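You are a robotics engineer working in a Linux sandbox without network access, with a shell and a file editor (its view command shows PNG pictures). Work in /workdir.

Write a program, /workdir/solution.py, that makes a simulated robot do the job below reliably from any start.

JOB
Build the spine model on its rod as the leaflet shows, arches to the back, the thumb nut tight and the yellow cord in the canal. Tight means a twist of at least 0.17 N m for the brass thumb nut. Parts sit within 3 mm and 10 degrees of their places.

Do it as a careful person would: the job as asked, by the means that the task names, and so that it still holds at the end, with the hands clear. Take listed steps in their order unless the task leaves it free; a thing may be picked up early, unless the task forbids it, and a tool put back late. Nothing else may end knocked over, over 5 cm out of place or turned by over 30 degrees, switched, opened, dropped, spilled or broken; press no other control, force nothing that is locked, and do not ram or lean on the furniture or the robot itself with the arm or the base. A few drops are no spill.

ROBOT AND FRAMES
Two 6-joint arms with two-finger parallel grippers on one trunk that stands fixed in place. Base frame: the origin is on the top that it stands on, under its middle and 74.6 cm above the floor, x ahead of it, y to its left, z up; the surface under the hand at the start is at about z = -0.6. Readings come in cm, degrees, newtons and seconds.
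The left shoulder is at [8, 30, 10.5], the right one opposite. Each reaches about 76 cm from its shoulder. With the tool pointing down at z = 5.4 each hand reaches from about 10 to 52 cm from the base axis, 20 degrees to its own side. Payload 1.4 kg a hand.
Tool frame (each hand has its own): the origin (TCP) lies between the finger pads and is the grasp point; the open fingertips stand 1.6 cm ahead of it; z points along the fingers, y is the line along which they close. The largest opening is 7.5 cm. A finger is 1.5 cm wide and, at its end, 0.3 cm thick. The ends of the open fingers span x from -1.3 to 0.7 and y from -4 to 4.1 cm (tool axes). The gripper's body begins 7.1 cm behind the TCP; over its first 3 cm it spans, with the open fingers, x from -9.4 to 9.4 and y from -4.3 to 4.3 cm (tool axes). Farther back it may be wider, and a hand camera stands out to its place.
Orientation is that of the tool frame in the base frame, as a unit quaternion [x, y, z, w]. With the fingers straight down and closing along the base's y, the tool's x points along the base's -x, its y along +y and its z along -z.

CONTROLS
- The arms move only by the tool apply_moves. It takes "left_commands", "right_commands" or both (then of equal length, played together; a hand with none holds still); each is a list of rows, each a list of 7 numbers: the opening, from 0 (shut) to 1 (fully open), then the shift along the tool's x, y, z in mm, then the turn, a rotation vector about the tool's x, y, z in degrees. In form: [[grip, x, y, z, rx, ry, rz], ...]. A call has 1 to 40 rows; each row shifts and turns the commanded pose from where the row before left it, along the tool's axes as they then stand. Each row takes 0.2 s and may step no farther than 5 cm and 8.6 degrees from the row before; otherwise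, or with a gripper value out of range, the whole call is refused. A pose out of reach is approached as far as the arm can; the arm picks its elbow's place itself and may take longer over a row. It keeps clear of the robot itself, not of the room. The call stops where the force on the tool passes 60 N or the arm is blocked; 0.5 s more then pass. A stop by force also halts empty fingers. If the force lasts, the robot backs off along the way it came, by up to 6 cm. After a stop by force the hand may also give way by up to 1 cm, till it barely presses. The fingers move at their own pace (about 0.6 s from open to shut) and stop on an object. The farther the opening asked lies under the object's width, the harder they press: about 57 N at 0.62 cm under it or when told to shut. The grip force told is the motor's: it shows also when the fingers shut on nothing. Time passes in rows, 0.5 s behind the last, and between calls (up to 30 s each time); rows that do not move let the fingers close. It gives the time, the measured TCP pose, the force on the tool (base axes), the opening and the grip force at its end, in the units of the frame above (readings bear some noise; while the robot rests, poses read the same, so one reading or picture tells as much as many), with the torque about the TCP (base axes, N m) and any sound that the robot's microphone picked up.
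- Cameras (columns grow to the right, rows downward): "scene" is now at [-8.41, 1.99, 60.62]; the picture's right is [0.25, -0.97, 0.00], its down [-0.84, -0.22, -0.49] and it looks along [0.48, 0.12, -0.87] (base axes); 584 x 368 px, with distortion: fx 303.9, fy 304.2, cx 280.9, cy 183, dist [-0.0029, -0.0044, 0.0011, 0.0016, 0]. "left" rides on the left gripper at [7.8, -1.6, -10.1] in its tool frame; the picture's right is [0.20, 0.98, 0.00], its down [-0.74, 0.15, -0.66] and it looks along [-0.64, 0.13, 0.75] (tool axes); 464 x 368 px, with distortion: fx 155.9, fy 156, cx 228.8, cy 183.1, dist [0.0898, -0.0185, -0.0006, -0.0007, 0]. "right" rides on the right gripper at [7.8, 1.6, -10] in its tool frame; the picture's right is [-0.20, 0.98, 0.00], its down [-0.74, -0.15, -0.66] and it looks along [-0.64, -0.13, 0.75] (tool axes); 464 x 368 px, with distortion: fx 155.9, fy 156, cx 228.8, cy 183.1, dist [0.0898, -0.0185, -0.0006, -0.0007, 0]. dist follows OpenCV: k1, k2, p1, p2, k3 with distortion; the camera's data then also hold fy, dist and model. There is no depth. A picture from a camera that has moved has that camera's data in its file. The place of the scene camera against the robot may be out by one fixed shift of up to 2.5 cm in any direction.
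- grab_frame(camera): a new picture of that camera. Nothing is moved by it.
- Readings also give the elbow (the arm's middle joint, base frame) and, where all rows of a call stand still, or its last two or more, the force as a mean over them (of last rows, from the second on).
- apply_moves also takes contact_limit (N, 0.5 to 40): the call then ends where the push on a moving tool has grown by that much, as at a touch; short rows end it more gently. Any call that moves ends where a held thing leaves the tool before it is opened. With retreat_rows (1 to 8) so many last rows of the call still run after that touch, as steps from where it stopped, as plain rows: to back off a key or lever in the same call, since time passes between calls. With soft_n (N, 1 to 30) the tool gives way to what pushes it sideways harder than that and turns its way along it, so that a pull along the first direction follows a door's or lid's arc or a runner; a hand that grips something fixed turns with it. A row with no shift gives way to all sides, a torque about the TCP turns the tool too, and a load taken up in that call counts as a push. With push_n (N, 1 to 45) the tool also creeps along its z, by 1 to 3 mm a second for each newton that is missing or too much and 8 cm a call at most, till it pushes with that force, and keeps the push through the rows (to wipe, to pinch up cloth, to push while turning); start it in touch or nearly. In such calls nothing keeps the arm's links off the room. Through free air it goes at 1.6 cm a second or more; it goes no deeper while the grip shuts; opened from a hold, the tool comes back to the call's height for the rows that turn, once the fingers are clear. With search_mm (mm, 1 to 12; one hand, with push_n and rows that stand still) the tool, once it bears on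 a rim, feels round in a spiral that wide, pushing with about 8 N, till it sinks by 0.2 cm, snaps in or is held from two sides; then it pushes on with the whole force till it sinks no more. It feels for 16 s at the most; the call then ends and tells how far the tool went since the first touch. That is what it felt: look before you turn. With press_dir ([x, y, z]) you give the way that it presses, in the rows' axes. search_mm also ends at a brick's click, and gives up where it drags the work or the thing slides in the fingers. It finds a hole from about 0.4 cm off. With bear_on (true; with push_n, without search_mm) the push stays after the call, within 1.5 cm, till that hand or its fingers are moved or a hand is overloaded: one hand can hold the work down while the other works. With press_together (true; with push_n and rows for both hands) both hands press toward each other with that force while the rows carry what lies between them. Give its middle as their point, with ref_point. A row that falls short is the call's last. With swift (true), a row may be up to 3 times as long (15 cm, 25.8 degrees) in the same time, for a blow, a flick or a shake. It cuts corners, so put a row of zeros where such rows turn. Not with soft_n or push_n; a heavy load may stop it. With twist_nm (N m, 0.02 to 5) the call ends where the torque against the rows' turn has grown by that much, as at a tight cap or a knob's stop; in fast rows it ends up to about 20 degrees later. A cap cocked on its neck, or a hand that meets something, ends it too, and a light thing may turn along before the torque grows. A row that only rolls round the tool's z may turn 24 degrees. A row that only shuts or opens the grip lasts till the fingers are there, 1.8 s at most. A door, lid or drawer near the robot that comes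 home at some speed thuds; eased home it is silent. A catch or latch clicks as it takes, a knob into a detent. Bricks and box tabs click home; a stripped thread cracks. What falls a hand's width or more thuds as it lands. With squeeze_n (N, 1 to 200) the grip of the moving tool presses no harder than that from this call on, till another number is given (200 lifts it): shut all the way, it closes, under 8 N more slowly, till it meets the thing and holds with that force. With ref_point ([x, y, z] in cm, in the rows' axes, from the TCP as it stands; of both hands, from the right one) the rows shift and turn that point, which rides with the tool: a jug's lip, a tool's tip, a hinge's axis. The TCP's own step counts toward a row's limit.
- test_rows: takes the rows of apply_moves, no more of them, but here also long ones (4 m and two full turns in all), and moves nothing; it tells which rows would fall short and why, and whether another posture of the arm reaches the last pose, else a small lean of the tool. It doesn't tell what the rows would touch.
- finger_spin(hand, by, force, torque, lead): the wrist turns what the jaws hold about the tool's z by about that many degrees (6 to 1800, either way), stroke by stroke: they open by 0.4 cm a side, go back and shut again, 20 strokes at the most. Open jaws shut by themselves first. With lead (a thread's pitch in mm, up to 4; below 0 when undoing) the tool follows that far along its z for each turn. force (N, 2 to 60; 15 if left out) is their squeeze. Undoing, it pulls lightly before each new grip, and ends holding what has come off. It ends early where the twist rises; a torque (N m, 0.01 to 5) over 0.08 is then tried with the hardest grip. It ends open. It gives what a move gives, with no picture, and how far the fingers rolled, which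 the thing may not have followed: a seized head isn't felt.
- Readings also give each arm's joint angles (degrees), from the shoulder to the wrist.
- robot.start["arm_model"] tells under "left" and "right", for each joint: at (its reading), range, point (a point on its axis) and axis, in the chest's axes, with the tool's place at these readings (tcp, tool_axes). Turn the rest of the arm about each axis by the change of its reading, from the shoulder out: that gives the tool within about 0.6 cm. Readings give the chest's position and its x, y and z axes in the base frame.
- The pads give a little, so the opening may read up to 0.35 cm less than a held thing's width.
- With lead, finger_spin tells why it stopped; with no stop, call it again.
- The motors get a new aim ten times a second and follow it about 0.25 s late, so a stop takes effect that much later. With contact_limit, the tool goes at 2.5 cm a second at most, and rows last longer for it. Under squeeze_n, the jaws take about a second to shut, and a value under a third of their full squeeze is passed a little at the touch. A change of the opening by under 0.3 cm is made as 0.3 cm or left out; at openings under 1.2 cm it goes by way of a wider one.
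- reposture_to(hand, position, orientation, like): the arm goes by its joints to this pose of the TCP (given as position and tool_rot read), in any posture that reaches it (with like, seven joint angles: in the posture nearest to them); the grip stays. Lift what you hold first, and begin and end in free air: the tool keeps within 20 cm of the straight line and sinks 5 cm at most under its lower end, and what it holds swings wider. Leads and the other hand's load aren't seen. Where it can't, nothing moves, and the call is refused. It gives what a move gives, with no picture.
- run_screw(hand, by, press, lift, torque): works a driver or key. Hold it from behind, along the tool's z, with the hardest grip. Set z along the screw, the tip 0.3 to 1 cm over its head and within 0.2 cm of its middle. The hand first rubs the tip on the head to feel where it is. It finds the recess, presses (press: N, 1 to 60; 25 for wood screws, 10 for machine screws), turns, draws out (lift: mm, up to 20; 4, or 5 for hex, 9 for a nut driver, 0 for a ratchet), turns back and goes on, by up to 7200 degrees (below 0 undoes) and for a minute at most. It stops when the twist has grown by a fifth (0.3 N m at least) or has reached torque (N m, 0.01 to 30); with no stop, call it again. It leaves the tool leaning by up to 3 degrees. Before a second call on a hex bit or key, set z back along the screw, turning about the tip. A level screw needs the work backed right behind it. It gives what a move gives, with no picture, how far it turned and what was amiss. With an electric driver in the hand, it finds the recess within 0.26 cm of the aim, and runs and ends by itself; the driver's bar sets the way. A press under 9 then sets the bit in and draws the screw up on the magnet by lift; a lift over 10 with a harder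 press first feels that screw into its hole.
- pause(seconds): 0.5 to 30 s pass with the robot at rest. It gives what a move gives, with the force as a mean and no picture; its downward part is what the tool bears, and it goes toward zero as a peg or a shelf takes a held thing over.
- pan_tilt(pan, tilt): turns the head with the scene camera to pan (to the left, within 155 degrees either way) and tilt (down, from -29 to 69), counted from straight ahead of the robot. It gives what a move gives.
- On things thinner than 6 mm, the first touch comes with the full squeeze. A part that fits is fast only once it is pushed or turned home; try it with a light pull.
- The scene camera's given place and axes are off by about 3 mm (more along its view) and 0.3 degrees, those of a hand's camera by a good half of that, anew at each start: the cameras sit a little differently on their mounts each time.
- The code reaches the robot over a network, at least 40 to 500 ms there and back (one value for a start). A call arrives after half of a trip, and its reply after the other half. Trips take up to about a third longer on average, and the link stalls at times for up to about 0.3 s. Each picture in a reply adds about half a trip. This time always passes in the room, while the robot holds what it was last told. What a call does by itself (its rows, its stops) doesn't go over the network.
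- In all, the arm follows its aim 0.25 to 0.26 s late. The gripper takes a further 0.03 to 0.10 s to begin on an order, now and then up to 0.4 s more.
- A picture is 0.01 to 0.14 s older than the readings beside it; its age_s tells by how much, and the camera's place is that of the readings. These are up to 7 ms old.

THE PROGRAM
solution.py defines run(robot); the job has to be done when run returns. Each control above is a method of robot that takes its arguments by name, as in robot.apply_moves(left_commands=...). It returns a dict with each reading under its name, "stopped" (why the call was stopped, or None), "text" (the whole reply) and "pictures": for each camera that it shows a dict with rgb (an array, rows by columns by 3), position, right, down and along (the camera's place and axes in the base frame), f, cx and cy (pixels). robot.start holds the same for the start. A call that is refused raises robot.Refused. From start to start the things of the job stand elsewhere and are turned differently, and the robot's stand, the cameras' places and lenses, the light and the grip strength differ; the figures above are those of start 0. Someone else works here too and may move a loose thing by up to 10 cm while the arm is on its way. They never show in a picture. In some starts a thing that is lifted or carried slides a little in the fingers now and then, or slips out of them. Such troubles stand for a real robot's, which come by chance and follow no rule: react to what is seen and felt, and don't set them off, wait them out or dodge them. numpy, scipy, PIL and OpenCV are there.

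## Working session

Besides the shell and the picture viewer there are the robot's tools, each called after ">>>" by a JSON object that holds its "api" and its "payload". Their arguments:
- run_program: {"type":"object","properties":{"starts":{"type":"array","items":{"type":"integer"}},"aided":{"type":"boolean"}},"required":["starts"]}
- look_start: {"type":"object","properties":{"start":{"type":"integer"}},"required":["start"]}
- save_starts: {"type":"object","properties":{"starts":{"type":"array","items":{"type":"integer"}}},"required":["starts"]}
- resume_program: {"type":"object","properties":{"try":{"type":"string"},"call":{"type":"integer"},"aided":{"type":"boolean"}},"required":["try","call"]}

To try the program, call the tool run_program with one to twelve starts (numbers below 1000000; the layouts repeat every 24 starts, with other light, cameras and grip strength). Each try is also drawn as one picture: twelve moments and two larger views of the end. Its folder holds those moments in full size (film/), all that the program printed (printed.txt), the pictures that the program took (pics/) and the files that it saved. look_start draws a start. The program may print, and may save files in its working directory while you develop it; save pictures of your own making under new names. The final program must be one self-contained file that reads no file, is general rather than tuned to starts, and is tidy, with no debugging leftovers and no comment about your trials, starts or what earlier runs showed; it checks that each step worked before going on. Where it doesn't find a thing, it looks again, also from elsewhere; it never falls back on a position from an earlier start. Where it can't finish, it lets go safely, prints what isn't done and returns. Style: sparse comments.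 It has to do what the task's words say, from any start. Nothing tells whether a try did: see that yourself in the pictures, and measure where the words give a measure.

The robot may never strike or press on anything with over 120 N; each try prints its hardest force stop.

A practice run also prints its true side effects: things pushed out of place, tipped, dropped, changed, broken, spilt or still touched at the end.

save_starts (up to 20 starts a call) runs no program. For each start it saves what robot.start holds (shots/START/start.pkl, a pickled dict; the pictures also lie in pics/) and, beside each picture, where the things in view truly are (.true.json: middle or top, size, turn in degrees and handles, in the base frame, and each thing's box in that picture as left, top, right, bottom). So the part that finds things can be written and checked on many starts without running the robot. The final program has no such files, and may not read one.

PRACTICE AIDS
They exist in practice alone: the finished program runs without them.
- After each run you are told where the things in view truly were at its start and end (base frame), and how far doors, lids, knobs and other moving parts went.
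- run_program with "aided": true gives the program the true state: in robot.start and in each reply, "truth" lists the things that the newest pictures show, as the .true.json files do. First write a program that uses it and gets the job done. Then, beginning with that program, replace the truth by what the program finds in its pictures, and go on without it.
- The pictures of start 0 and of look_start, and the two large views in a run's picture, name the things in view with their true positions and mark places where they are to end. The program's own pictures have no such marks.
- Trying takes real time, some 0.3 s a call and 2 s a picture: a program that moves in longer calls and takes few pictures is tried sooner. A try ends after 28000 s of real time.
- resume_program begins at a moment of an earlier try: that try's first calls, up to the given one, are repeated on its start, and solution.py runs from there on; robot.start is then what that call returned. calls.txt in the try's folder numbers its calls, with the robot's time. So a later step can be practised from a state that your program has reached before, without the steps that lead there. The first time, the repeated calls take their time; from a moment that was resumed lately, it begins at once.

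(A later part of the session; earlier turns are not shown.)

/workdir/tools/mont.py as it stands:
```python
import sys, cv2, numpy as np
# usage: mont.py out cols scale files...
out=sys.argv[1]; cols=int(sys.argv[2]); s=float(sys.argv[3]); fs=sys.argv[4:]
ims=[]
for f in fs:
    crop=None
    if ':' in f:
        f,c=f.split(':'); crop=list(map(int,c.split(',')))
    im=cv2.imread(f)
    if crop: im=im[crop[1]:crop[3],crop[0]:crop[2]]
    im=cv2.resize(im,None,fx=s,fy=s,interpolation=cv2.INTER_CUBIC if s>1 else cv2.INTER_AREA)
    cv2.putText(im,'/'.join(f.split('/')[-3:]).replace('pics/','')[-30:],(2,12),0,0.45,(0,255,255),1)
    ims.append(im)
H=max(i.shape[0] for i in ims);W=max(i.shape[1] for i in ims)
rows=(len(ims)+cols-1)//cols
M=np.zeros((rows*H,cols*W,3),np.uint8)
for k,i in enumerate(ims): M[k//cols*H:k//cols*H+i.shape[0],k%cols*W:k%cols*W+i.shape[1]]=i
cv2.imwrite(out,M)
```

View /workdir/v/a.png

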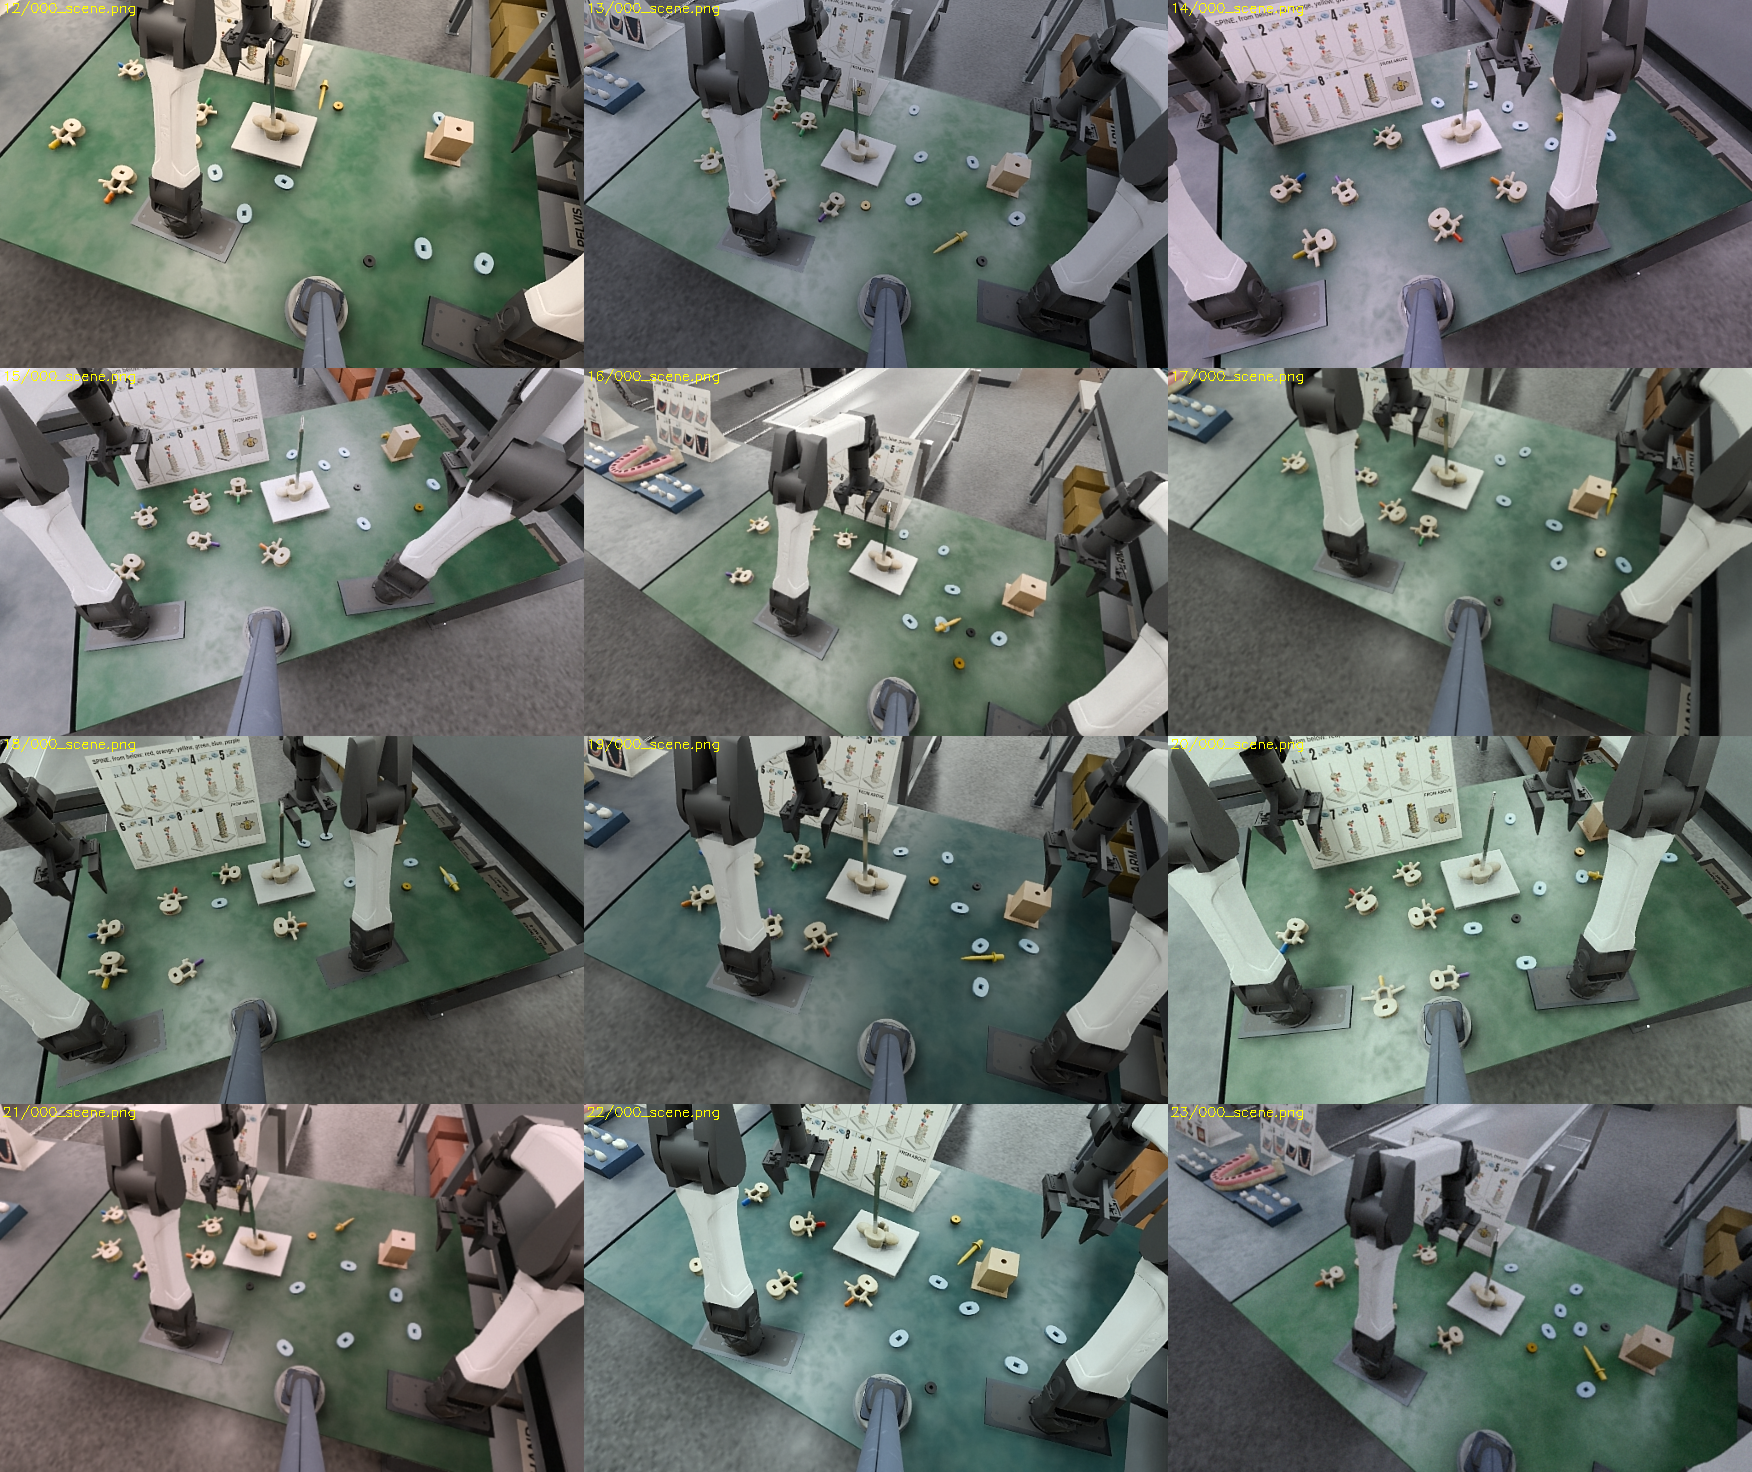

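```bash
cd /workdir; python3 tools/mont.py v/a.png 1 6 shots/18/pics/000_scene.png:70,0,330,140 shots/14/pics/000_scene.png:20,0,320,170; python3 - <<'E'
import json,pickle
seen={}
for s in range(24):
    for c in ['scene','left','right']:
      for x in json.load(open(f'shots/{s}/pics/000_{c}.true.json'))['things']:
        if x['name'] not in seen or x['name'][:3] in('lea',) or 'spine' in x['name']: 
            if c=='scene' or x['name'] not in seen: print(s,x)
            seen[x['name']]=1
E
```

```text
0 {'name': 'spinal disc', 'centre': [20.5, 6.4, -0.2], 'size': [4.4, 3.1, 0.8], 'yaw': 174.0, 'tilt': 0, 'foot_top_z': [-0.6, 0.2], 'box': [289, 191, 305, 210]}
0 {'name': 'red tipped vertebra', 'centre': [49.5, 34.4, 0.7], 'size': [8.6, 9.0, 2.6], 'yaw': -99.0, 'tilt': 0, 'foot_top_z': [-0.6, 2.0], 'box': [205, 73, 231, 99]}
0 {'name': 'orange tipped vertebra', 'centre': [35.1, 53.5, 0.7], 'size': [8.8, 9.0, 2.6], 'yaw': 113.0, 'tilt': 0, 'foot_top_z': [-0.6, 2.0]}
0 {'name': 'yellow tipped vertebra', 'centre': [50.2, 50.3, 0.7], 'size': [9.3, 8.9, 2.5], 'yaw': 163.0, 'tilt': 0, 'foot_top_z': [-0.6, 1.9], 'box': [164, 61, 181, 80]}
0 {'name': 'green tipped vertebra', 'centre': [19.6, 24.2, 0.6], 'size': [8.4, 8.8, 2.4], 'yaw': 169.0, 'tilt': 0, 'foot_top_z': [-0.6, 1.9], 'box': [197, 169, 235, 201]}
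0 {'name': 'blue tipped vertebra', 'centre': [28.3, 40.0, 0.6], 'size': [7.6, 8.8, 2.4], 'yaw': 29.0, 'tilt': 0, 'foot_top_z': [-0.6, 1.8], 'box': [162, 127, 187, 153]}
0 {'name': 'purple tipped vertebra', 'centre': [33.2, 25.8, 0.5], 'size': [5.6, 8.7, 2.2], 'yaw': 73.0, 'tilt': 0, 'foot_top_z': [-0.6, 1.7], 'box': [219, 120, 245, 150]}
0 {'name': 'black collar', 'centre': [30.4, -28.0, -0.1], 'size': [2.2, 2.2, 0.9], 'yaw': 123.0, 'tilt': 0, 'foot_top_z': [-0.6, 0.3], 'box': [453, 191, 465, 202]}
0 {'name': 'spinal cord model', 'centre': [10.7, -12.2, 0.2], 'size': [2.4, 2.4, 9.2], 'yaw': -5.0, 'tilt': 82, 'foot_top_z': [-1.7, 2.2], 'box': [354, 257, 404, 274]}
0 {'name': 'brass thumb nut', 'centre': [41.4, -19.5, 0.1], 'size': [2.5, 2.5, 1.4], 'yaw': 130.0, 'tilt': 0, 'foot_top_z': [-0.6, 0.8], 'box': [415, 142, 428, 153]}
0 {'name': 'cord holder', 'centre': [39.2, -29.1, 3.3], 'size': [8.0, 8.0, 7.8], 'yaw': -102.0, 'tilt': 0, 'foot_top_z': [-0.6, 7.2], 'box': [441, 131, 496, 185]}
1 {'name': 'leaflet', 'centre': [59.2, 24.3, 12.3], 'size': [42.0, 19.3, 26.5], 'yaw': -77.0, 'tilt': 0, 'foot_top_z': [-0.9, 25.6], 'box': [126, -12, 306, 101]}
2 {'name': 'leaflet', 'centre': [54.7, 16.8, 12.4], 'size': [42.0, 19.3, 26.5], 'yaw': -86.0, 'tilt': 0, 'foot_top_z': [-0.8, 25.7], 'box': [143, 5, 288, 132]}
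4 {'name': 'spine stand', 'centre': [35.7, 20.8, 13.5], 'size': [17.0, 15.0, 27.3], 'yaw': -90.0, 'tilt': 0, 'foot_top_z': [-0.1, 27.2], 'box': [299, 101, 375, 209]}
7 {'name': 'spine stand', 'centre': [38.6, -18.5, 12.8], 'size': [17.0, 15.0, 27.3], 'yaw': -84.0, 'tilt': 0, 'foot_top_z': [-0.9, 26.4], 'box': [285, 124, 349, 214]}
7 {'name': 'leaflet', 'centre': [60.6, 3.6, 12.4], 'size': [42.0, 19.3, 26.5], 'yaw': -78.0, 'tilt': 0, 'foot_top_z': [-0.9, 25.6], 'box': [162, 68, 307, 184]}
11 {'name': 'leaflet', 'centre': [58.7, 17.6, 12.8], 'size': [42.0, 19.3, 26.5], 'yaw': -91.0, 'tilt': 0, 'foot_top_z': [-0.5, 26.0], 'box': [115, -12, 292, 99]}
12 {'name': 'spine stand', 'centre': [33.9, 21.6, 13.0], 'size': [17.0, 15.0, 27.3], 'yaw': -86.0, 'tilt': 0, 'foot_top_z': [-0.6, 26.7], 'box': [231, 39, 317, 169]}
14 {'name': 'spine stand', 'centre': [38.5, -17.7, 12.9], 'size': [17.0, 15.0, 27.3], 'yaw': -83.0, 'tilt': 0, 'foot_top_z': [-0.7, 26.6], 'box': [254, 50, 334, 169]}
15 {'name': 'leaflet', 'centre': [59.7, 15.7, 12.4], 'size': [42.0, 19.3, 26.5], 'yaw': -81.0, 'tilt': 0, 'foot_top_z': [-0.8, 25.7], 'box': [103, -14, 269, 122]}
16 {'name': 'spine stand', 'centre': [33.6, 15.9, 12.8], 'size': [17.0, 15.0, 27.3], 'yaw': -93.0, 'tilt': 0, 'foot_top_z': [-0.9, 26.4], 'box': [265, 134, 334, 229]}
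18 {'name': 'spine stand', 'centre': [36.4, -18.7, 13.5], 'size': [17.0, 15.0, 27.3], 'yaw': -94.0, 'tilt': 0, 'foot_top_z': [-0.1, 27.2], 'box': [248, 65, 315, 170]}
20 {'name': 'spine stand', 'centre': [35.6, -12.0, 12.7], 'size': [17.0, 15.0, 27.3], 'yaw': -80.0, 'tilt': 0, 'foot_top_z': [-0.9, 26.4], 'box': [272, 55, 352, 174]}
21 {'name': 'spine stand', 'centre': [35.4, 20.1, 13.2], 'size': [17.0, 15.0, 27.3], 'yaw': -90.0, 'tilt': 0, 'foot_top_z': [-0.4, 26.9], 'box': [223, 71, 292, 174]}
```

View /workdir/v/a.png

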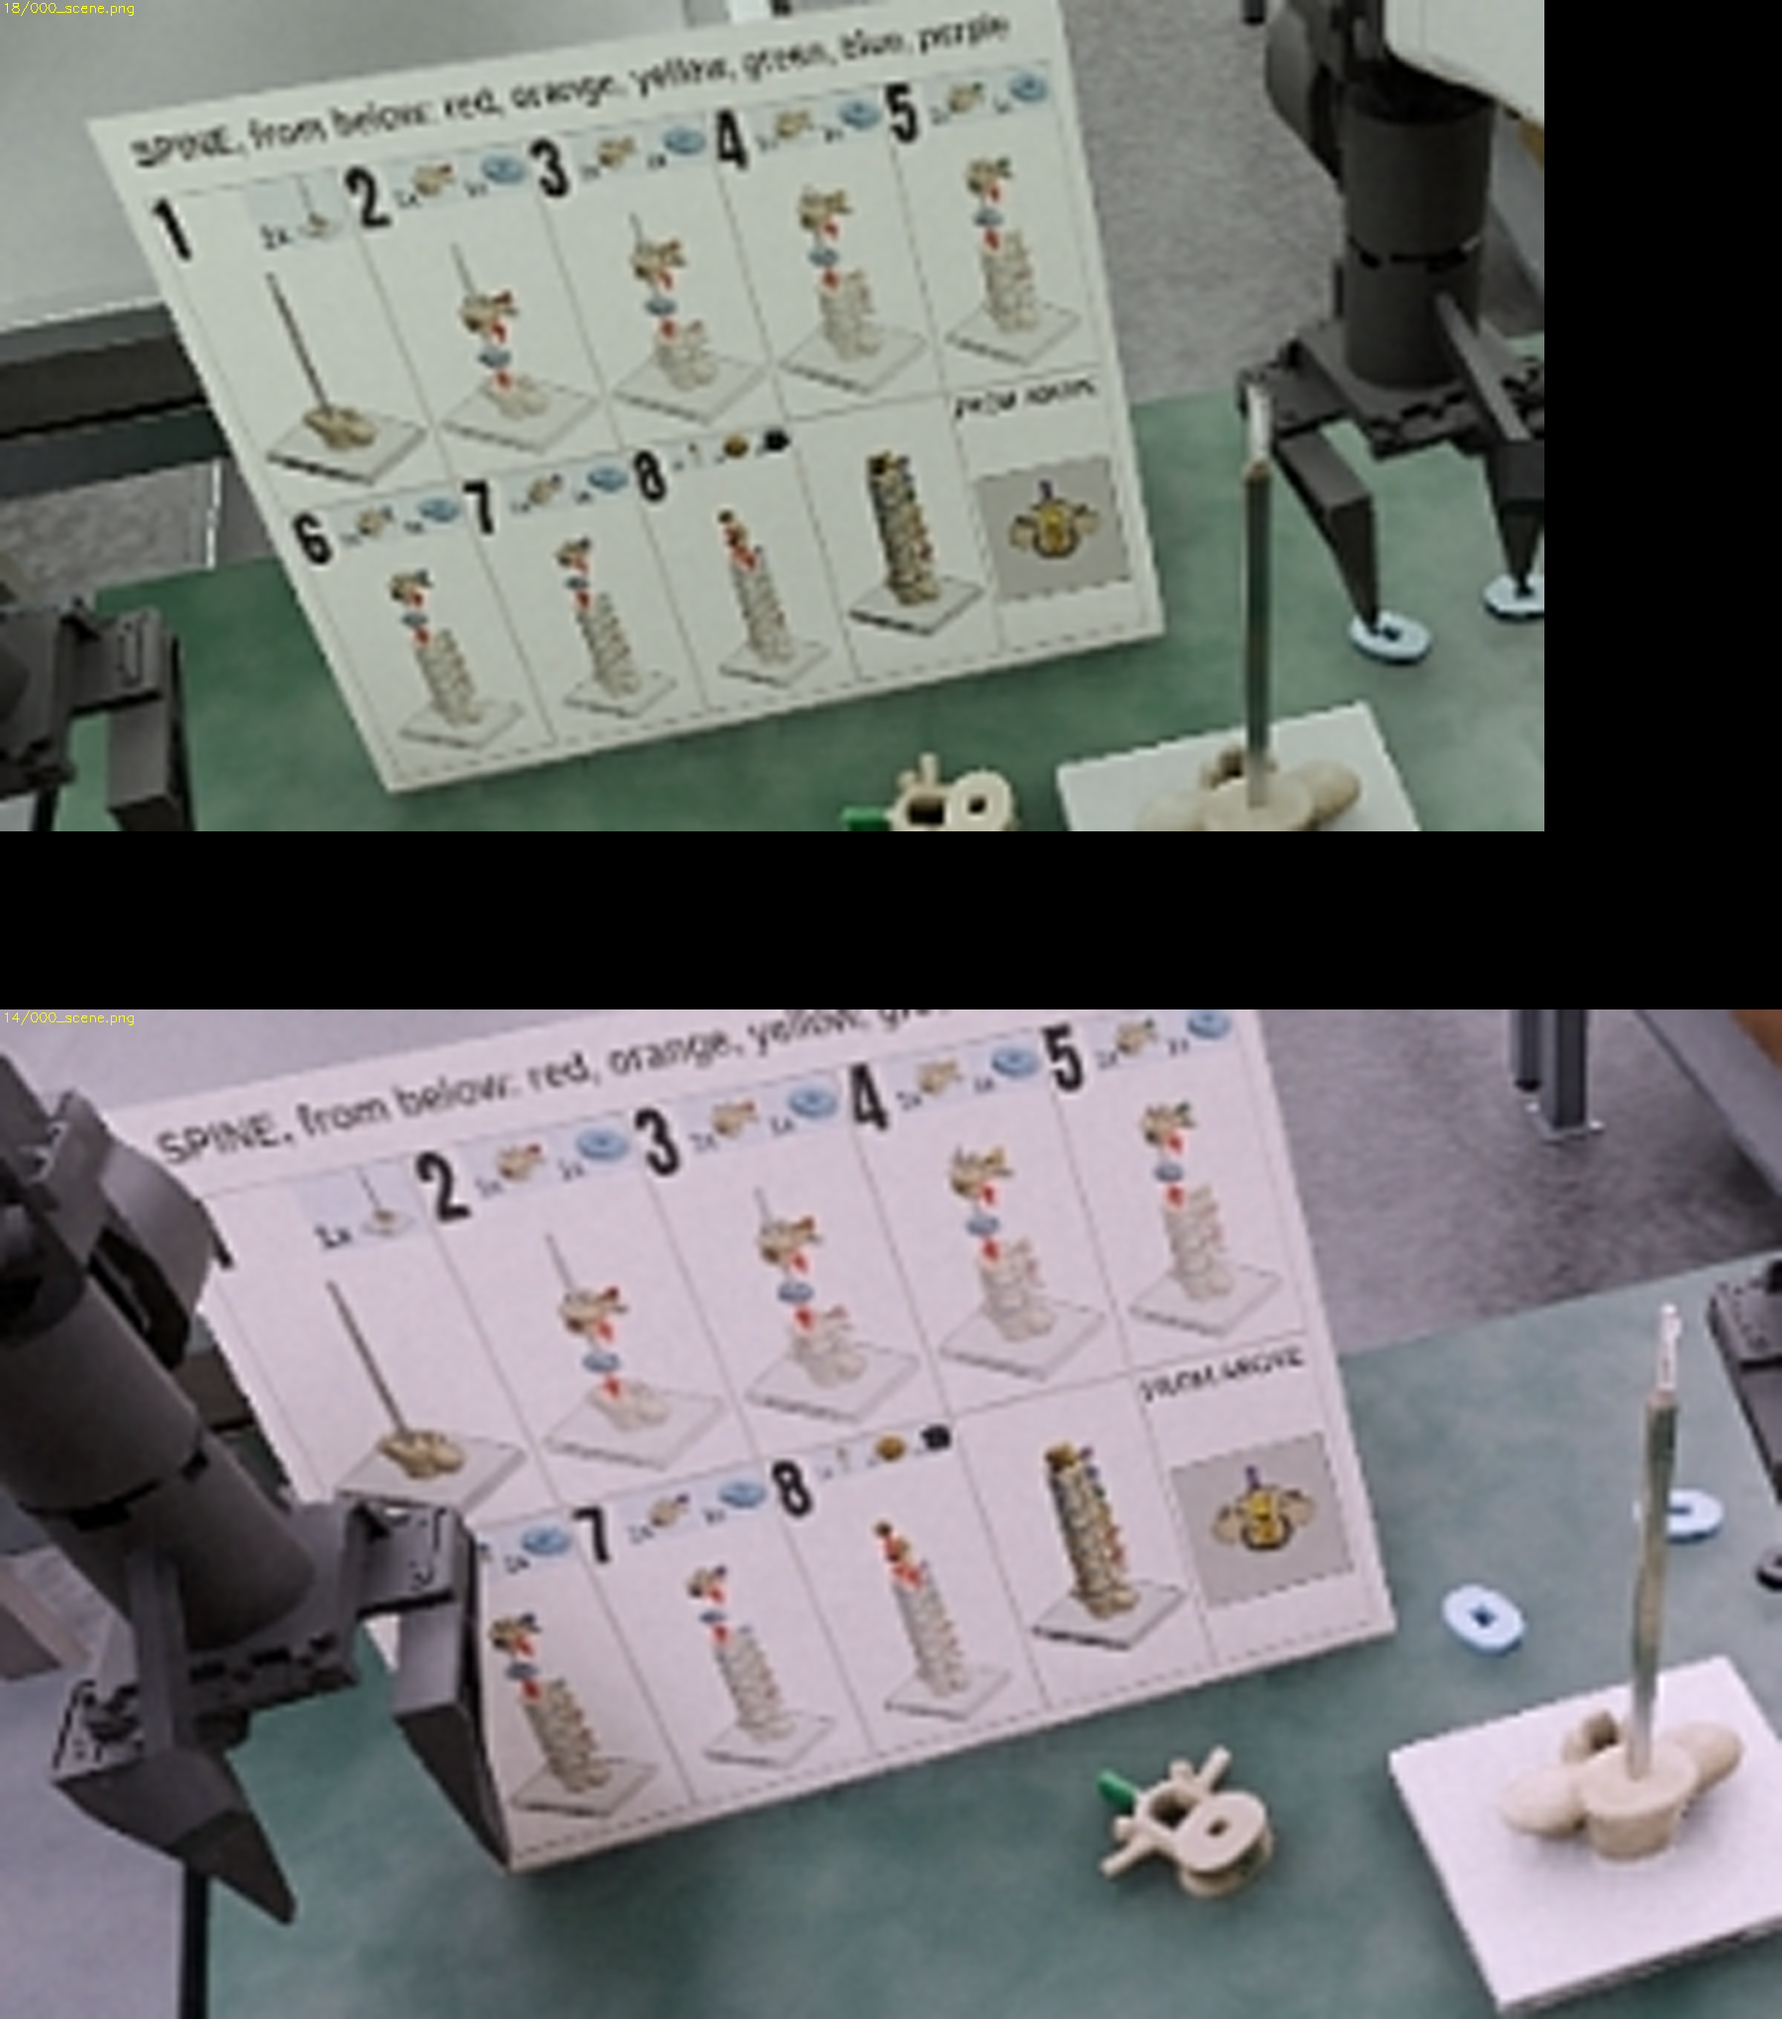

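```bash
cd /workdir; cat > kin.py <<'E'
import numpy as np
from scipy.spatial.transform import Rotation as Rot
def rv(v): return Rot.from_rotvec(v).as_matrix()
def Rz(d): return rv([0,0,np.radians(d)])
def Ry(d): return rv([0,np.radians(d),0])
def Rx(d): return rv([np.radians(d),0,0])
DOWN=np.diag([-1.,1,-1])
def tool(yaw,tilt=0,roll=0): return Rz(yaw)@Ry(-tilt)@DOWN@Rz(roll)
IDX=[0,1,3,4,5,6]
def axrot(a,t):
    c,s=np.cos(t),np.sin(t);x,y,z=a;C=1-c
    return np.array([[c+x*x*C,x*y*C-z*s,x*z*C+y*s],[y*x*C+z*s,c+y*y*C,y*z*C-x*s],[z*x*C-y*s,z*y*C+x*s,c+z*z*C]])
class Kin:
    def __init__(s,start,side):
        m=start['arm_model'][side];c=np.array(start['chest position'])
        s.at=np.array(m['at'])[IDX];s.rng=np.array(m['range'])[IDX]
        s.pt=np.array(m['point'])[IDX]+c;a=np.array(m['axis'])[IDX];s.ax=a/np.linalg.norm(a,axis=1)[:,None]
        s.tcp=np.array(m['tcp'])+c;s.R0=Rot.from_matrix(np.array(m['tool_axes']).T).as_matrix()
        s.base=s.pt[0,:2]
    def fk(s,q,full=False):
        R=np.eye(3);t=np.zeros(3);P=[];A=[]
        for i in range(6):
            P.append(R@s.pt[i]+t);A.append(R@s.ax[i])
            r=axrot(s.ax[i],np.radians(q[i]-s.at[i]));t=t+R@(s.pt[i]-r@s.pt[i]);R=R@r
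        if full: return R@s.tcp+t,R@s.R0,np.array(P),np.array(A)
        return R@s.tcp+t,R@s.R0
    def ik(s,p,R,q=None):
        if q is None:
            q=s.at.copy();q[0]+=np.degrees(np.arctan2(p[1]-s.base[1],p[0]-s.base[0]))*s.ax[0,2]
        q=np.array(q,float)
        for it in range(60):
            pp,RR,P,A=s.fk(q,True)
            e=np.r_[p-pp,20*Rot.from_matrix(R@RR.T).as_rotvec()]
            if e@e<1e-5:break
            J=np.r_[np.cross(A,pp-P).T,20*A.T]
            d=np.linalg.solve(J.T@J+0.5*np.eye(6),J.T@e);d*=min(1,0.5/abs(d).max());q+=np.degrees(d)
        q[5]=(q[5]+180)%360-180
        m=np.minimum(q-s.rng[:,0],s.rng[:,1]-q).min()
        return q,(m if e@e<1e-3 else -99)
E
python3 - <<'E'
from kin import *
import pickle
d=pickle.load(open('shots/0/start.pkl','rb'));K=Kin(d,'left')
print(K.fk(K.at))
for z in (1,10,20,25,28,30,34):
  print('z',z)
  for dl in (0,20,40,60,90):
    row=[]
    for r in (10,15,20,25,30,35,40,45,50,55,60,65,70):
        ok=[t for t in range(-20,100,2) if K.ik(np.array([6+r,30,z]),tool(dl,t))[1]>2]
        row.append(f'{r}:{ok[0]}-{ok[-1]}' if ok else f'{r}:--')
    print('  d',dl,' '.join(row))
E
```

```text
(array([39.41, 29.53, 11.62]), array([[-0.99957838, -0.00151637, -0.02899585],
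       [-0.00138296,  0.99998837, -0.00462068],
       [ 0.02900252, -0.00457863, -0.99956885]]))
z 1
  d 0 10:-20-36 15:-20-48 20:-20-50 25:-20-56 30:-20-64 35:-20-76 40:-12-80 45:-2-82 50:8-88 55:20-92 60:30-98 65:42-98 70:56-98
  d 20 10:-20-52 15:-20-56 20:-20-54 25:-20-58 30:-20-68 35:-20-78 40:-12-82 45:-4-84 50:8-88 55:20-92 60:32-98 65:44-98 70:58-98
  d 40 10:-20-48 15:-20-66 20:-20-82 25:-20-78 30:-20-84 35:-20-84 40:-16-86 45:-6-88 50:8-92 55:22-94 60:36-98 65:52-98 70:70-98
  d 60 10:-20-42 15:-20-54 20:-20-66 25:-20-74 30:-20-84 35:-20-86 40:-20-88 45:-12-90 50:6-92 55:28-94 60:52-98 65:76-98 70:--
  d 90 10:-20-28 15:-20-34 20:-20-40 25:-20-44 30:-20-48 35:-20-52 40:-20-54 45:-20-54 50:-20-32 55:-- 60:-- 65:-- 70:--
z 10
  d 0 10:-20-48 15:-20-58 20:-20-70 25:-16-76 30:-12-80 35:-6-90 40:0-92 45:8-94 50:16-98 55:28-98 60:38-98 65:48-98 70:62-98
  d 20 10:-20-44 15:-20-70 20:-20-80 25:-18-78 30:-12-82 35:-6-92 40:0-92 45:8-94 50:18-98 55:28-98 60:40-98 65:52-98 70:64-98
  d 40 10:-20-38 15:-20-64 20:-20-82 25:-20-86 30:-16-90 35:-10-92 40:-2-92 45:8-94 50:18-98 55:32-98 60:46-98 65:60-98 70:76-98
  d 60 10:-20-30 15:-20-54 20:-20-66 25:-20-74 30:-20-84 35:-16-86 40:-6-90 45:8-92 50:24-94 55:44-96 60:64-98 65:80-98 70:--
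  d 90 10:-20-16 15:-20-34 20:-20-40 25:-20-44 30:-20-48 35:-20-48 40:-20-40 45:-- 50:-- 55:-- 60:-- 65:-- 70:--
z 20
  d 0 10:28-66 15:16-74 20:10-84 25:8-98 30:10-98 35:12-98 40:16-98 45:22-98 50:30-98 55:40-98 60:50-98 65:60-98 70:72-98
  d 20 10:60-66 15:16-64 20:10-96 25:8-98 30:10-98 35:12-98 40:18-98 45:24-98 50:32-98 55:42-98 60:52-98 65:62-98 70:74-98
  d 40 10:-- 15:24-44 20:14-78 25:10-94 30:12-98 35:14-98 40:20-98 45:26-98 50:36-98 55:48-98 60:60-98 65:72-98 70:86-98
  d 60 10:-- 15:-- 20:-- 25:18-66 30:18-82 35:22-86 40:28-92 45:38-94 50:50-96 55:64-98 60:78-98 65:88-98 70:--
  d 90 10:-- 15:-- 20:-- 25:-- 30:-- 35:-- 40:-- 45:-- 50:-- 55:-- 60:-- 65:-- 70:--
z 25
  d 0 10:40-76 15:30-82 20:24-94 25:20-98 30:20-98 35:22-98 40:26-98 45:30-98 50:38-98 55:48-98 60:56-98 65:66-98 70:78-98
  d 20 10:70-76 15:34-60 20:26-98 25:22-98 30:22-98 35:24-98 40:26-98 45:32-98 50:40-98 55:50-98 60:58-98 65:68-98 70:82-98
  d 40 10:-- 15:-- 20:34-72 25:28-96 30:26-98 35:28-98 40:32-98 45:38-98 50:46-98 55:56-98 60:66-98 65:78-98 70:94-98
  d 60 10:-- 15:-- 20:-- 25:-- 30:48-76 35:44-86 40:48-94 45:54-96 50:62-98 55:74-98 60:82-98 65:96-98 70:--
  d 90 10:-- 15:-- 20:-- 25:-- 30:-- 35:-- 40:-- 45:-- 50:-- 55:-- 60:-- 65:-- 70:--
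z 28
  d 0 10:46-82 15:36-90 20:30-98 25:28-98 30:26-98 35:28-98 40:32-98 45:36-98 50:44-98 55:52-98 60:60-98 65:70-98 70:82-98
  d 20 10:-- 15:44-56 20:34-98 25:30-98 30:28-98 35:30-98 40:32-98 45:38-98 50:46-98 55:54-98 60:64-98 65:74-98 70:86-98
  d 40 10:-- 15:-- 20:-- 25:38-98 30:34-98 35:36-98 40:38-98 45:44-98 50:52-98 55:62-98 60:72-98 65:82-98 70:--
  d 60 10:-- 15:-- 20:-- 25:-- 30:-- 35:58-86 40:58-94 45:62-98 50:68-98 55:78-98 60:86-98 65:-- 70:--
  d 90 10:-- 15:-- 20:-- 25:-- 30:-- 35:-- 40:-- 45:-- 50:-- 55:-- 60:-- 65:-- 70:--
z 30
  d 0 10:50-86 15:42-94 20:36-98 25:32-98 30:30-98 35:32-98 40:36-98 45:40-98 50:48-98 55:56-98 60:64-98 65:74-98 70:86-98
  d 20 10:-- 15:-- 20:38-98 25:34-98 30:32-98 35:34-98 40:36-98 45:42-98 50:50-98 55:58-98 60:66-98 65:76-98 70:90-98
  d 40 10:-- 15:-- 20:-- 25:44-98 30:40-98 35:40-98 40:44-98 45:48-98 50:56-98 55:66-98 60:74-98 65:86-98 70:--
  d 60 10:-- 15:-- 20:-- 25:-- 30:-- 35:66-86 40:64-94 45:66-98 50:72-98 55:80-98 60:88-98 65:-- 70:--
  d 90 10:-- 15:-- 20:-- 25:-- 30:-- 35:-- 40:-- 45:-- 50:-- 55:-- 60:-- 65:-- 70:--
z 34
  d 0 10:58-96 15:50-98 20:44-98 25:40-98 30:40-98 35:40-98 40:42-98 45:48-98 50:54-98 55:62-98 60:70-98 65:80-98 70:92-98
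  d 20 10:68-70 15:-- 20:48-98 25:44-98 30:42-98 35:42-98 40:44-98 45:50-98 50:58-98 55:64-98 60:74-98 65:82-98 70:96-98
  d 40 10:-- 15:-- 20:-- 25:56-98 30:50-98 35:50-98 40:52-98 45:56-98 50:64-98 55:72-98 60:80-98 65:92-98 70:--
  d 60 10:-- 15:-- 20:-- 25:-- 30:-- 35:80-86 40:74-96 45:74-98 50:80-98 55:86-98 60:92-98 65:-- 70:--
  d 90 10:-- 15:-- 20:-- 25:-- 30:-- 35:-- 40:-- 45:-- 50:-- 55:-- 60:-- 65:-- 70:--
```

```bash
cd /workdir; cat > bot0.py <<'E'
import pickle,time
class Arm:
    def __init__(s,robot,side):
        s.r=robot;s.side=side;s.K=Kin(robot.start,side);s.read(robot.start);s.cp,s.cR=s.p.copy(),s.R.copy();s.g=s.open/7.5
    def read(s,d):
        s.d=d;k=s.side;s.p=np.array(d[k+'_position']);s.R=Rot.from_quat(d[k+'_tool_rot']).as_matrix();s.q=np.array(d[k+'_joint angles'])[IDX];s.open=d[k+'_opening'];s.F=np.array(d[k+'_ft_force'])
    def go(s,p=None,R=None,g=None,step=3.,ang=7.,hold=0,**kw):
        p=s.cp if p is None else np.array(p,float);R=s.cR if R is None else R
        if g is not None:s.g=g
        w=Rot.from_matrix(s.cR.T@R).as_rotvec()
        n=int(max(1,np.ceil(np.linalg.norm(p-s.cp)/step),np.ceil(np.degrees(np.linalg.norm(w))/ang)))
        rows=[];dp=(p-s.cp)/n;c=s.cR
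        for i in range(n):
            rows.append([float(x) for x in np.r_[s.g,10*c.T@dp,np.degrees(w)/n]]);c=c@rv(w/n)
        rows+=[[s.g,0,0,0,0,0,0]]*hold
        for i in range(0,len(rows),40):
            d=s.r.apply_moves(**{s.side+'_commands':rows[i:i+40]},**kw);s.read(d)
        s.cp,s.cR=p,R
        print(s.side,'go',p.round(2),'err',(s.p-p).round(2),np.degrees(Rot.from_matrix(s.R@R.T).as_rotvec()).round(1),'F',s.F,'q',s.q,'op',s.open,d['stopped'],d['clock'],list(d.get('pictures',{})))
        return d
SH=[]
def shot(robot,cam,name=''):
    d=robot.grab_frame(camera=cam);d['name']=name;d['cam']=cam;SH.append(d);pickle.dump(SH,open('shots.pkl','wb'));return d
E
cat > e1.py <<'E'
def run(robot):
    import os
    print(os.getcwd(),os.cpu_count(),[a for a in dir(robot) if a[0]!='_'])
    L=Arm(robot,'left');R=Arm(robot,'right')
    t=time.time()
    d=L.go(L.cp+[0,0,3]);print(d['text'],time.time()-t)
    for i in range(3):L.go()
    t=time.time()
    d=shot(robot,'left');print(d['text'],d.keys(),time.time()-t)
    L.go([36,20,22],tool(0,45));shot(robot,'left')
    L.go([44,13,14],tool(0,45));shot(robot,'left')
    L.go([46,8,10],tool(-10,40));shot(robot,'left')
    L.go([44,26,16],tool(0,45));shot(robot,'left')
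    L.go([24,22,20],tool(0,35))
    R.go([22,-22,22],tool(30,35))
    R.go([15,-2,24],tool(80,50));shot(robot,'right')
    L.go([24,12,22],tool(-10,35));shot(robot,'right');shot(robot,'scene')
    R.go([20,-25,24],tool(30,45));shot(robot,'right')
    R.go([30,-18,28],tool(25,40));shot(robot,'right');shot(robot,'scene')
    R.go([28,-22,12],tool(30,20));shot(robot,'right')
    R.go([21,-24,5],tool(0,0));shot(robot,'right')
    R.go([29,-24,4],tool(0,0));shot(robot,'right')
    R.go([51,-32,6],tool(0,10));shot(robot,'right')
    L.go([26,26,6],tool(0,0));shot(robot,'left')
    L.go([22,26,6],tool(0,-25));shot(robot,'left')
    print(robot.test_rows(left_commands=[[1,0,0,-300,0,0,0]])['text'])
    print(robot.pan_tilt(pan=0,tilt=45)['text']);shot(robot,'scene')
    print(time.time()-t)
E
cat kin.py bot0.py e1.py > solution.py
```

```text
(no output)
```

>>> {"api": "run_program", "payload": {"starts": [11], "aided": true}}

```text
start 11: the program ran to its end; ended at 37 s after 40 calls; force stops 0; side effects: none; picture: runs/004_start11/film.png
truly, at the start (base frame, cm): spinal disc middle [21.2, -10.0, -0.1], turned -29.0 degrees; red tipped vertebra middle [41.5, 21.5, 0.8], turned -84.0 degrees; spinal disc middle [45.1, -21.2, -0.1], turned 75.0 degrees; orange tipped vertebra middle [11.4, 13.5, 0.8], turned 126.0 degrees; yellow tipped vertebra middle [26.0, 25.5, 0.8], turned -125.0 degrees; spinal disc middle [37.2, -29.9, -0.1], turned -5.0 degrees; green tipped vertebra middle [41.0, 9.7, 0.7], turned -63.0 degrees; spinal disc middle [21.0, -23.5, -0.1], turned -42.0 degrees; blue tipped vertebra middle [40.0, 35.5, 0.7], turned -109.0 degrees; spinal disc middle [49.3, -12.6, -0.1], turned 71.0 degrees; purple tipped vertebra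 middle [18.0, 1.3, 0.6], turned -98.0 degrees; black collar middle [35.0, -39.7, 0.0], turned -14.0 degrees; spinal cord model middle [50.6, -32.0, 0.3], turned 148.0 degrees; brass thumb nut middle [28.6, -23.8, 0.2], turned -179.0 degrees; cord holder middle [45.9, -47.4, 3.4], turned -88.0 degrees; leaflet middle [58.7, 17.6, 12.8], turned -91.0 degrees
truly, at the end (base frame, cm): spinal disc middle [21.2, -10.0, -0.1], turned -29.0 degrees; red tipped vertebra middle [41.5, 21.5, 0.8], turned -84.0 degrees; spinal disc middle [45.1, -21.2, -0.1], turned 75.0 degrees; orange tipped vertebra middle [11.4, 13.5, 0.8], turned 126.0 degrees; yellow tipped vertebra middle [26.0, 25.5, 0.8], turned -125.0 degrees; spinal disc middle [37.2, -29.9, -0.1], turned -5.0 degrees; green tipped vertebra middle [41.0, 9.7, 0.7], turned -63.0 degrees; spinal disc middle [21.0, -23.5, -0.1], turned -42.0 degrees; blue tipped vertebra middle [40.0, 35.5, 0.7], turned -109.0 degrees; spinal disc middle [49.3, -12.6, -0.1], turned 71.0 degrees; purple tipped vertebra middle [18.0, 1.3, 0.6], turned -98.0 degrees; black collar middle [35.0, -39.7, 0.0], turned -14.0 degrees; spinal cord model middle [50.6, -32.0, 0.3], turned 148.0 degrees; brass thumb nut middle [28.6, -23.8, 0.2], turned -179.0 degrees; cord holder middle [45.9, -47.4, 3.4], turned -88.0 degrees; spine stand middle [36.3, -8.7, 13.2], turned -88.0 degrees
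 22. -22.  22.] err [-0.03  0.04  0.34] [ 0.2 -0.5  0. ] F [ 0.1 -1.5  2.1] q [ 25.2 -37.6 110.3  71.8  87.2  -4. ] op 7.49 None 14.9 []
right go [15. -2. 24.] err [-0.09 -0.47 -0.71] [-0.8  0.4 -0.8] F [ 0.7 -1.9 -2.4] q [ 68.4 -27.  111.4  47.   81.7  -7. ] op 7.49 None 17.1 []
left go [24. 12. 22.] err [ 0.1   0.26 -0.08] [-0.3  0.5 -0.2] F [-1.  2. -2.] q [ 53.2 -18.  100.6  70.4 112.6  37.7] op 7.49 None 18.7 []
right go [ 20. -25.  24.] err [-0.08  0.22 -0.13] [-0.3  0.   0.1] F [-0.5  3.4 -3.5] q [  8.4 -48.6 112.3  73.6  75.  -16. ] op 7.49 None 21.2 []
right go [ 30. -18.  28.] err [ 0.   -0.12 -0.19] [ 0.1 -0.3  0.3] F [-2.1 -2.5 -6.1] q [ 26.7 -19.2  90.5  68.5  90.9   1.1] op 7.49 None 23.0 []
right go [ 28. -22.  12.] err [ 0.15 -0.07  0.17] [-0.  -0.5 -0.3] F [0.6 1.  2.3] q [ 19.2 -17.4 119.9  57.4  86.6 -10. ] op 7.49 None 25.2 []
right go [ 21. -24.   5.] err [ 0.3  -0.06  0.2 ] [ 0.3 -0.5  0.7] F [-0.8  0.   0.1] q [ 16.8 -12.9 132.7  59.7  89.9  16.2] op 7.49 None 27.1 []
right go [ 29. -24.   4.] err [-0.14  0.21 -0.15] [ 0.   0.2 -0.1] F [-2.1 -1.3 -0.2] q [ 12.7   5.3 119.1  55.7  90.   12.9] op 7.49 None 28.5 []
right go [ 51. -32.   6.] err [-0.13 -0.04  0.34] [-0.4 -0.7 -0.4] F [-7.7  0.9 -1.4] q [-2.4 41.6 60.9 66.7 90.  -2.1] op 7.49 None 31.0 []
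left go [26. 26.  6.] err [-0.04  0.12  0.43] [ 0.3 -0.8  0.1] F [ 1.6 -0.7  1.4] q [  9.3  -4.4 122.7  61.   90.5   9.5] op 7.49 None 33.3 []
left go [22. 26.  6.] err [-0.29  0.04  0.01] [ 0.5 -0.5  0. ] F [-3.5  0.4  0.5] q [  8.7  10.9 117.2  76.3  86.8   8.1] op 7.49 None 34.9 []
left hand would fall short: row 1 (row 1: joint 4 at its end (1 is at the shoulder); short by 25.1 cm and 0.0 degrees; no clear posture reaches the last pose from here)
clock: 36.4
left_position: [21.72, 26.05, 6.01]
left_tool_rot: [-0.001, 0.977, 0.004, -0.212]
left_ft_force: [-2.8, -0.1, -0.1]
left_wrist_torque: [0.05, -0.05, 0.02]
left_opening: 7.49
left_gripper_force: 0.0
left_joint angles: [8.6, 10.9, 0.0, 117.2, 76.3, 86.9, 8.1]
left_elbow: [12.91, 28.9, 36.38]
right_position: [50.9, -32.04, 6.34]
right_tool_rot: [0.003, 0.996, -0.004, 0.094]
right_ft_force: [-3.9, 1.0, -0.9]
right_wrist_torque: [-0.02, -0.03, -0.06]
right_opening: 7.49
right_gripper_force: 0.1
right_joint angles: [-2.4, 41.7, 0.0, 60.8, 66.7, 90.0, -2.1]
right_elbow: [25.49, -30.79, 30.2]
chest position: [0.01, 0.01, 10.48]
chest axes: [[1.0, 0.0, 0.0], [0.0, 1.0, 0.0], [0.0, 0.0, 1.0]]
head pan, tilt: [0.0, 45.0]
27.957919359207153
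```

```bash
cd /workdir; ls -R runs/004_start11 | head -70; head -c 6000 runs/004_start11/printed.txt; head -5 runs/004_start11/calls.txt
```

```text
runs/004_start11:
calls.txt
film
film.png
pics
printed.txt
shots.pkl
solution.py

runs/004_start11/film:
00_0s.png
01_5s.png
02_11s.png
03_11s.png
04_17s.png
05_19s.png
06_23s.png
07_28s.png
08_35s.png
09_35s.png
10_36s.png
11_37s.png

runs/004_start11/pics:
000_left.json
000_left.png
000_right.json
000_right.png
000_scene.json
000_scene.png
005_left.json
005_left.png
008_left.json
008_left.png
010_left.json
010_left.png
012_left.json
012_left.png
015_left.json
015_left.png
020_right.json
020_right.png
022_right.json
022_right.png
023_scene.json
023_scene.png
025_right.json
025_right.png
027_right.json
027_right.png
028_scene.json
028_scene.png
030_right.json
030_right.png
032_right.json
032_right.png
035_right.json
035_right.png
037_right.json
037_right.png
039_left.json
039_left.png
042_left.json
042_left.png
045_scene.json
045_scene.png
/workdir/runs/004_start11 2 ['Refused', 'start']
left go [39.64 29.49 14.28] err [-0.24  0.06 -0.17] [0. 0. 0.] F [-6.3  0.  -1.6] q [ 0.5 25.3 70.  85.7 89.5  0.7] op 7.49 None 0.8 []
clock: 0.8
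left_position: [39.4, 29.55, 14.11]
left_tool_rot: [-0.002, 1.0, -0.003, -0.01]
left_ft_force: [-6.3, 0.0, -1.6]
left_wrist_torque: [-0.01, -0.06, 0.0]
left_opening: 7.49
left_gripper_force: 0.1
left_joint angles: [0.5, 25.3, 0.0, 70.0, 85.7, 89.5, 0.7]
left_elbow: [19.28, 29.92, 34.4]
right_position: [39.75, -29.53, 11.89]
right_tool_rot: [0.002, 1.0, 0.004, -0.015]
right_ft_force: [0.0, 0.4, 0.0]
right_wrist_torque: [0.02, -0.03, 0.0]
right_opening: 7.49
right_gripper_force: 0.1
right_joint angles: [0.5, 26.2, 0.0, 73.9, 81.5, 89.5, 0.7]
right_elbow: [19.7, -29.9, 34.2]
left joints allow a turn about the tool's z of: [120.0, -120.0]
chest position: [0.01, 0.01, 10.48]
chest axes: [[1.0, 0.0, 0.0], [0.0, 1.0, 0.0], [0.0, 0.0, 1.0]]
head pan, tilt: [-0.6, 60.5] 0.49669766426086426
left go [39.64 29.49 14.28] err [-0.23  0.05 -0.16] [ 0.  -0.1  0. ] F [-3.5 -0.2 -1.3] q [ 0.5 25.3 70.  85.7 89.5  0.7] op 7.49 None 1.6 []
left go [39.64 29.49 14.28] err [-0.23  0.05 -0.16] [ 0.  -0.1  0. ] F [-2.8  0.4 -1.3] q [ 0.5 25.3 70.  85.7 89.5  0.7] op 7.49 None 2.4 []
left go [39.64 29.49 14.28] err [-0.23  0.05 -0.16] [ 0.  -0.1  0. ] F [-2.7 -0.4 -1.8] q [ 0.5 25.3 70.  85.7 89.5  0.7] op 7.49 None 3.2 []
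taken dict_keys(['stopped', 'text', 'taken', 'truth', 'pictures', 'name', 'cam']) 0.7367830276489258
left go [36. 20. 22.] err [-0.09  0.2   0.13] [-0.1  0.5 -0.3] F [-0.2  1.  -0.9] q [ 24.5 -17.1 105.1  50.1 106.6  17.9] op 7.49 None 5.3 []
left go [44. 13. 14.] err [-0.31  0.19 -0.22] [ 0.1  1.  -0.3] F [-1.9  3.2 -2.2] q [ 29.8   4.1 105.   30.9 110.   22. ] op 7.49 None 7.1 []
left go [46.  8. 10.] err [-0.18  0.43  0.22] [0.1 0.2 0.7] F [-5.7  4.9 -1.1] q [ 32.   15.6  97.8  29.  104.3  17.9] op 7.49 None 8.4 []
left go [44. 26. 16.] err [ 0.48 -0.11 -0.18] [-0.  -0.5  0.1] F [ 0.5  0.4 -0.2] q [  7.9  -5.4 111.3  28.9  95.7   5.6] op 7.49 None 10.6 []
left go [24. 22. 20.] err [ 0.2  -0.02 -0.27] [ 0.1  0.8 -0.3] F [ 0.3  1.4 -3.4] q [ 32.8 -32.4 113.9  68.8 107.7  27.7] op 7.49 None 12.7 []
right go [ 22. -22.  22.] err [-0.03  0.04  0.34] [ 0.2 -0.5  0. ] F [ 0.1 -1.5  2.1] q [ 25.2 -37.6 110.3  71.8  87.2  -4. ] op 7.49 None 14.9 []
right go [15. -2. 24.] err [-0.09 -0.47 -0.71] [-0.8  0.4 -0.8] F [ 0.7 -1.9 -2.4] q [ 68.4 -27.  111.4  47.   81.7  -7. ] op 7.49 None 17.1 []
left go [24. 12. 22.] err [ 0.1   0.26 -0.08] [-0.3  0.5 -0.2] F [-1.  2. -2.] q [ 53.2 -18.  100.6  70.4 112.6  37.7] op 7.49 None 18.7 []
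right go [ 20. -25.  24.] err [-0.08  0.22 -0.13] [-0.3  0.   0.1] F [-0.5  3.4 -3.5] q [  8.4 -48.6 112.3  73.6  75.  -16. ] op 7.49 None 21.2 []
right go [ 30. -18.  28.] err [ 0.   -0.12 -0.19] [ 0.1 -0.3  0.3] F [-2.1 -2.5 -6.1] q [ 26.7 -19.2  90.5  68.5  90.9   1.1] op 7.49 None 23.0 []
right go [ 28. -22.  12.] err [ 0.15 -0.07  0.17] [-0.  -0.5 -0.3] F [0.6 1.  2.3] q [ 19.2 -17.4 119.9  57.4  86.6 -10. ] op 7.49 None 25.2 []
right go [ 21. -24.   5.] err [ 0.3  -0.06  0.2 ] [ 0.3 -0.5  0.7] F [-0.8  0.   0.1] q [ 16.8 -12.9 132.7  59.7  89.9  16.2] op 7.49 None 27.1 []
right go [ 29. -24.   4.] err [-0.14  0.21 -0.15] [ 0.   0.2 -0.1] F [-2.1 -1.3 -0.2] q [ 12.7   5.3 119.1  55.7  90.   12.9] op 7.49 None 28.5 []
right go [ 51. -32.   6.] err [-0.13 -0.04  0.34] [-0.4 -0.7 -0.4] F [-7.7  0.9 -1.4] q [-2.4 41.6 60.9 66.7 90.  -2.1] op 7.49 None 31.0 []
left go [26. 26.  6.] err [-0.04  0.12  0.43] [ 0.3 -0.8  0.1] F [ 1.6 -0.7  1.4] q [  9.3  -4.4 122.7  61.   90.5   9.5] op 7.49 None 33.3 []
left go [22. 26.  6.] err [-0.29  0.04  0.01] [ 0.5 -0.5  0. ] F [-3.5  0.4  0.5] q [  8.7  10.9 117.2  76.3  86.8   8.1] op 7.49 None 34.9 []
left hand would fall short: row 1 (row 1: joint 4 at its end (1 is at the shoulder); short by 25.1 cm and 0.0 degrees; no clear posture reaches the last pose from here)
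clock: 36.4
left_position: [21.72, 26.05, 6.01]
left_tool_rot: [-0.001, 0.977, 0.004, -0.212]
left_ft_force: [-2.8, -0.1, -0.1]
left_wrist_torque: [0.05, -0.05, 0.02]
left_opening: 7.49
left_gripper_force: 0.0
left_joint angles: [8.6, 10.9, 0.0, 117.2, 76.3, 86.9, 8.1]
left_elbow: [12.91, 28.9, 36.38]
right_position: [50.9, -32.04, 6.34]
right_tool_rot: [0.003, 0.996, -0.004, 0.094]
right_ft_force: [-3.9, 1.0, -0.9]
right_wrist_torque: [-0.02, -0.03, -0.06]
right_opening: 7.49
right_gripper_force: 0.1
right_joint angles: [-2.4, 41.7, 0.0, 60.8, 66.7, 90.0, -2.1]
right_elbow: [25.49, -30.79, 30.2]
chest position: [0.01, 0.01, 10.48]
chest axes: [[1.0, 0.0, 0.0], [0.0, 1.0, 0.0], [0.0, 0.0, 1.0]]
head pan, tilt: [0.0, 45.0]
27.957919359207153
1 0.8 s apply_moves
2 1.6 s apply_moves
3 2.4 s apply_moves
4 3.2 s apply_moves
5 3.3 s grab_frame
```

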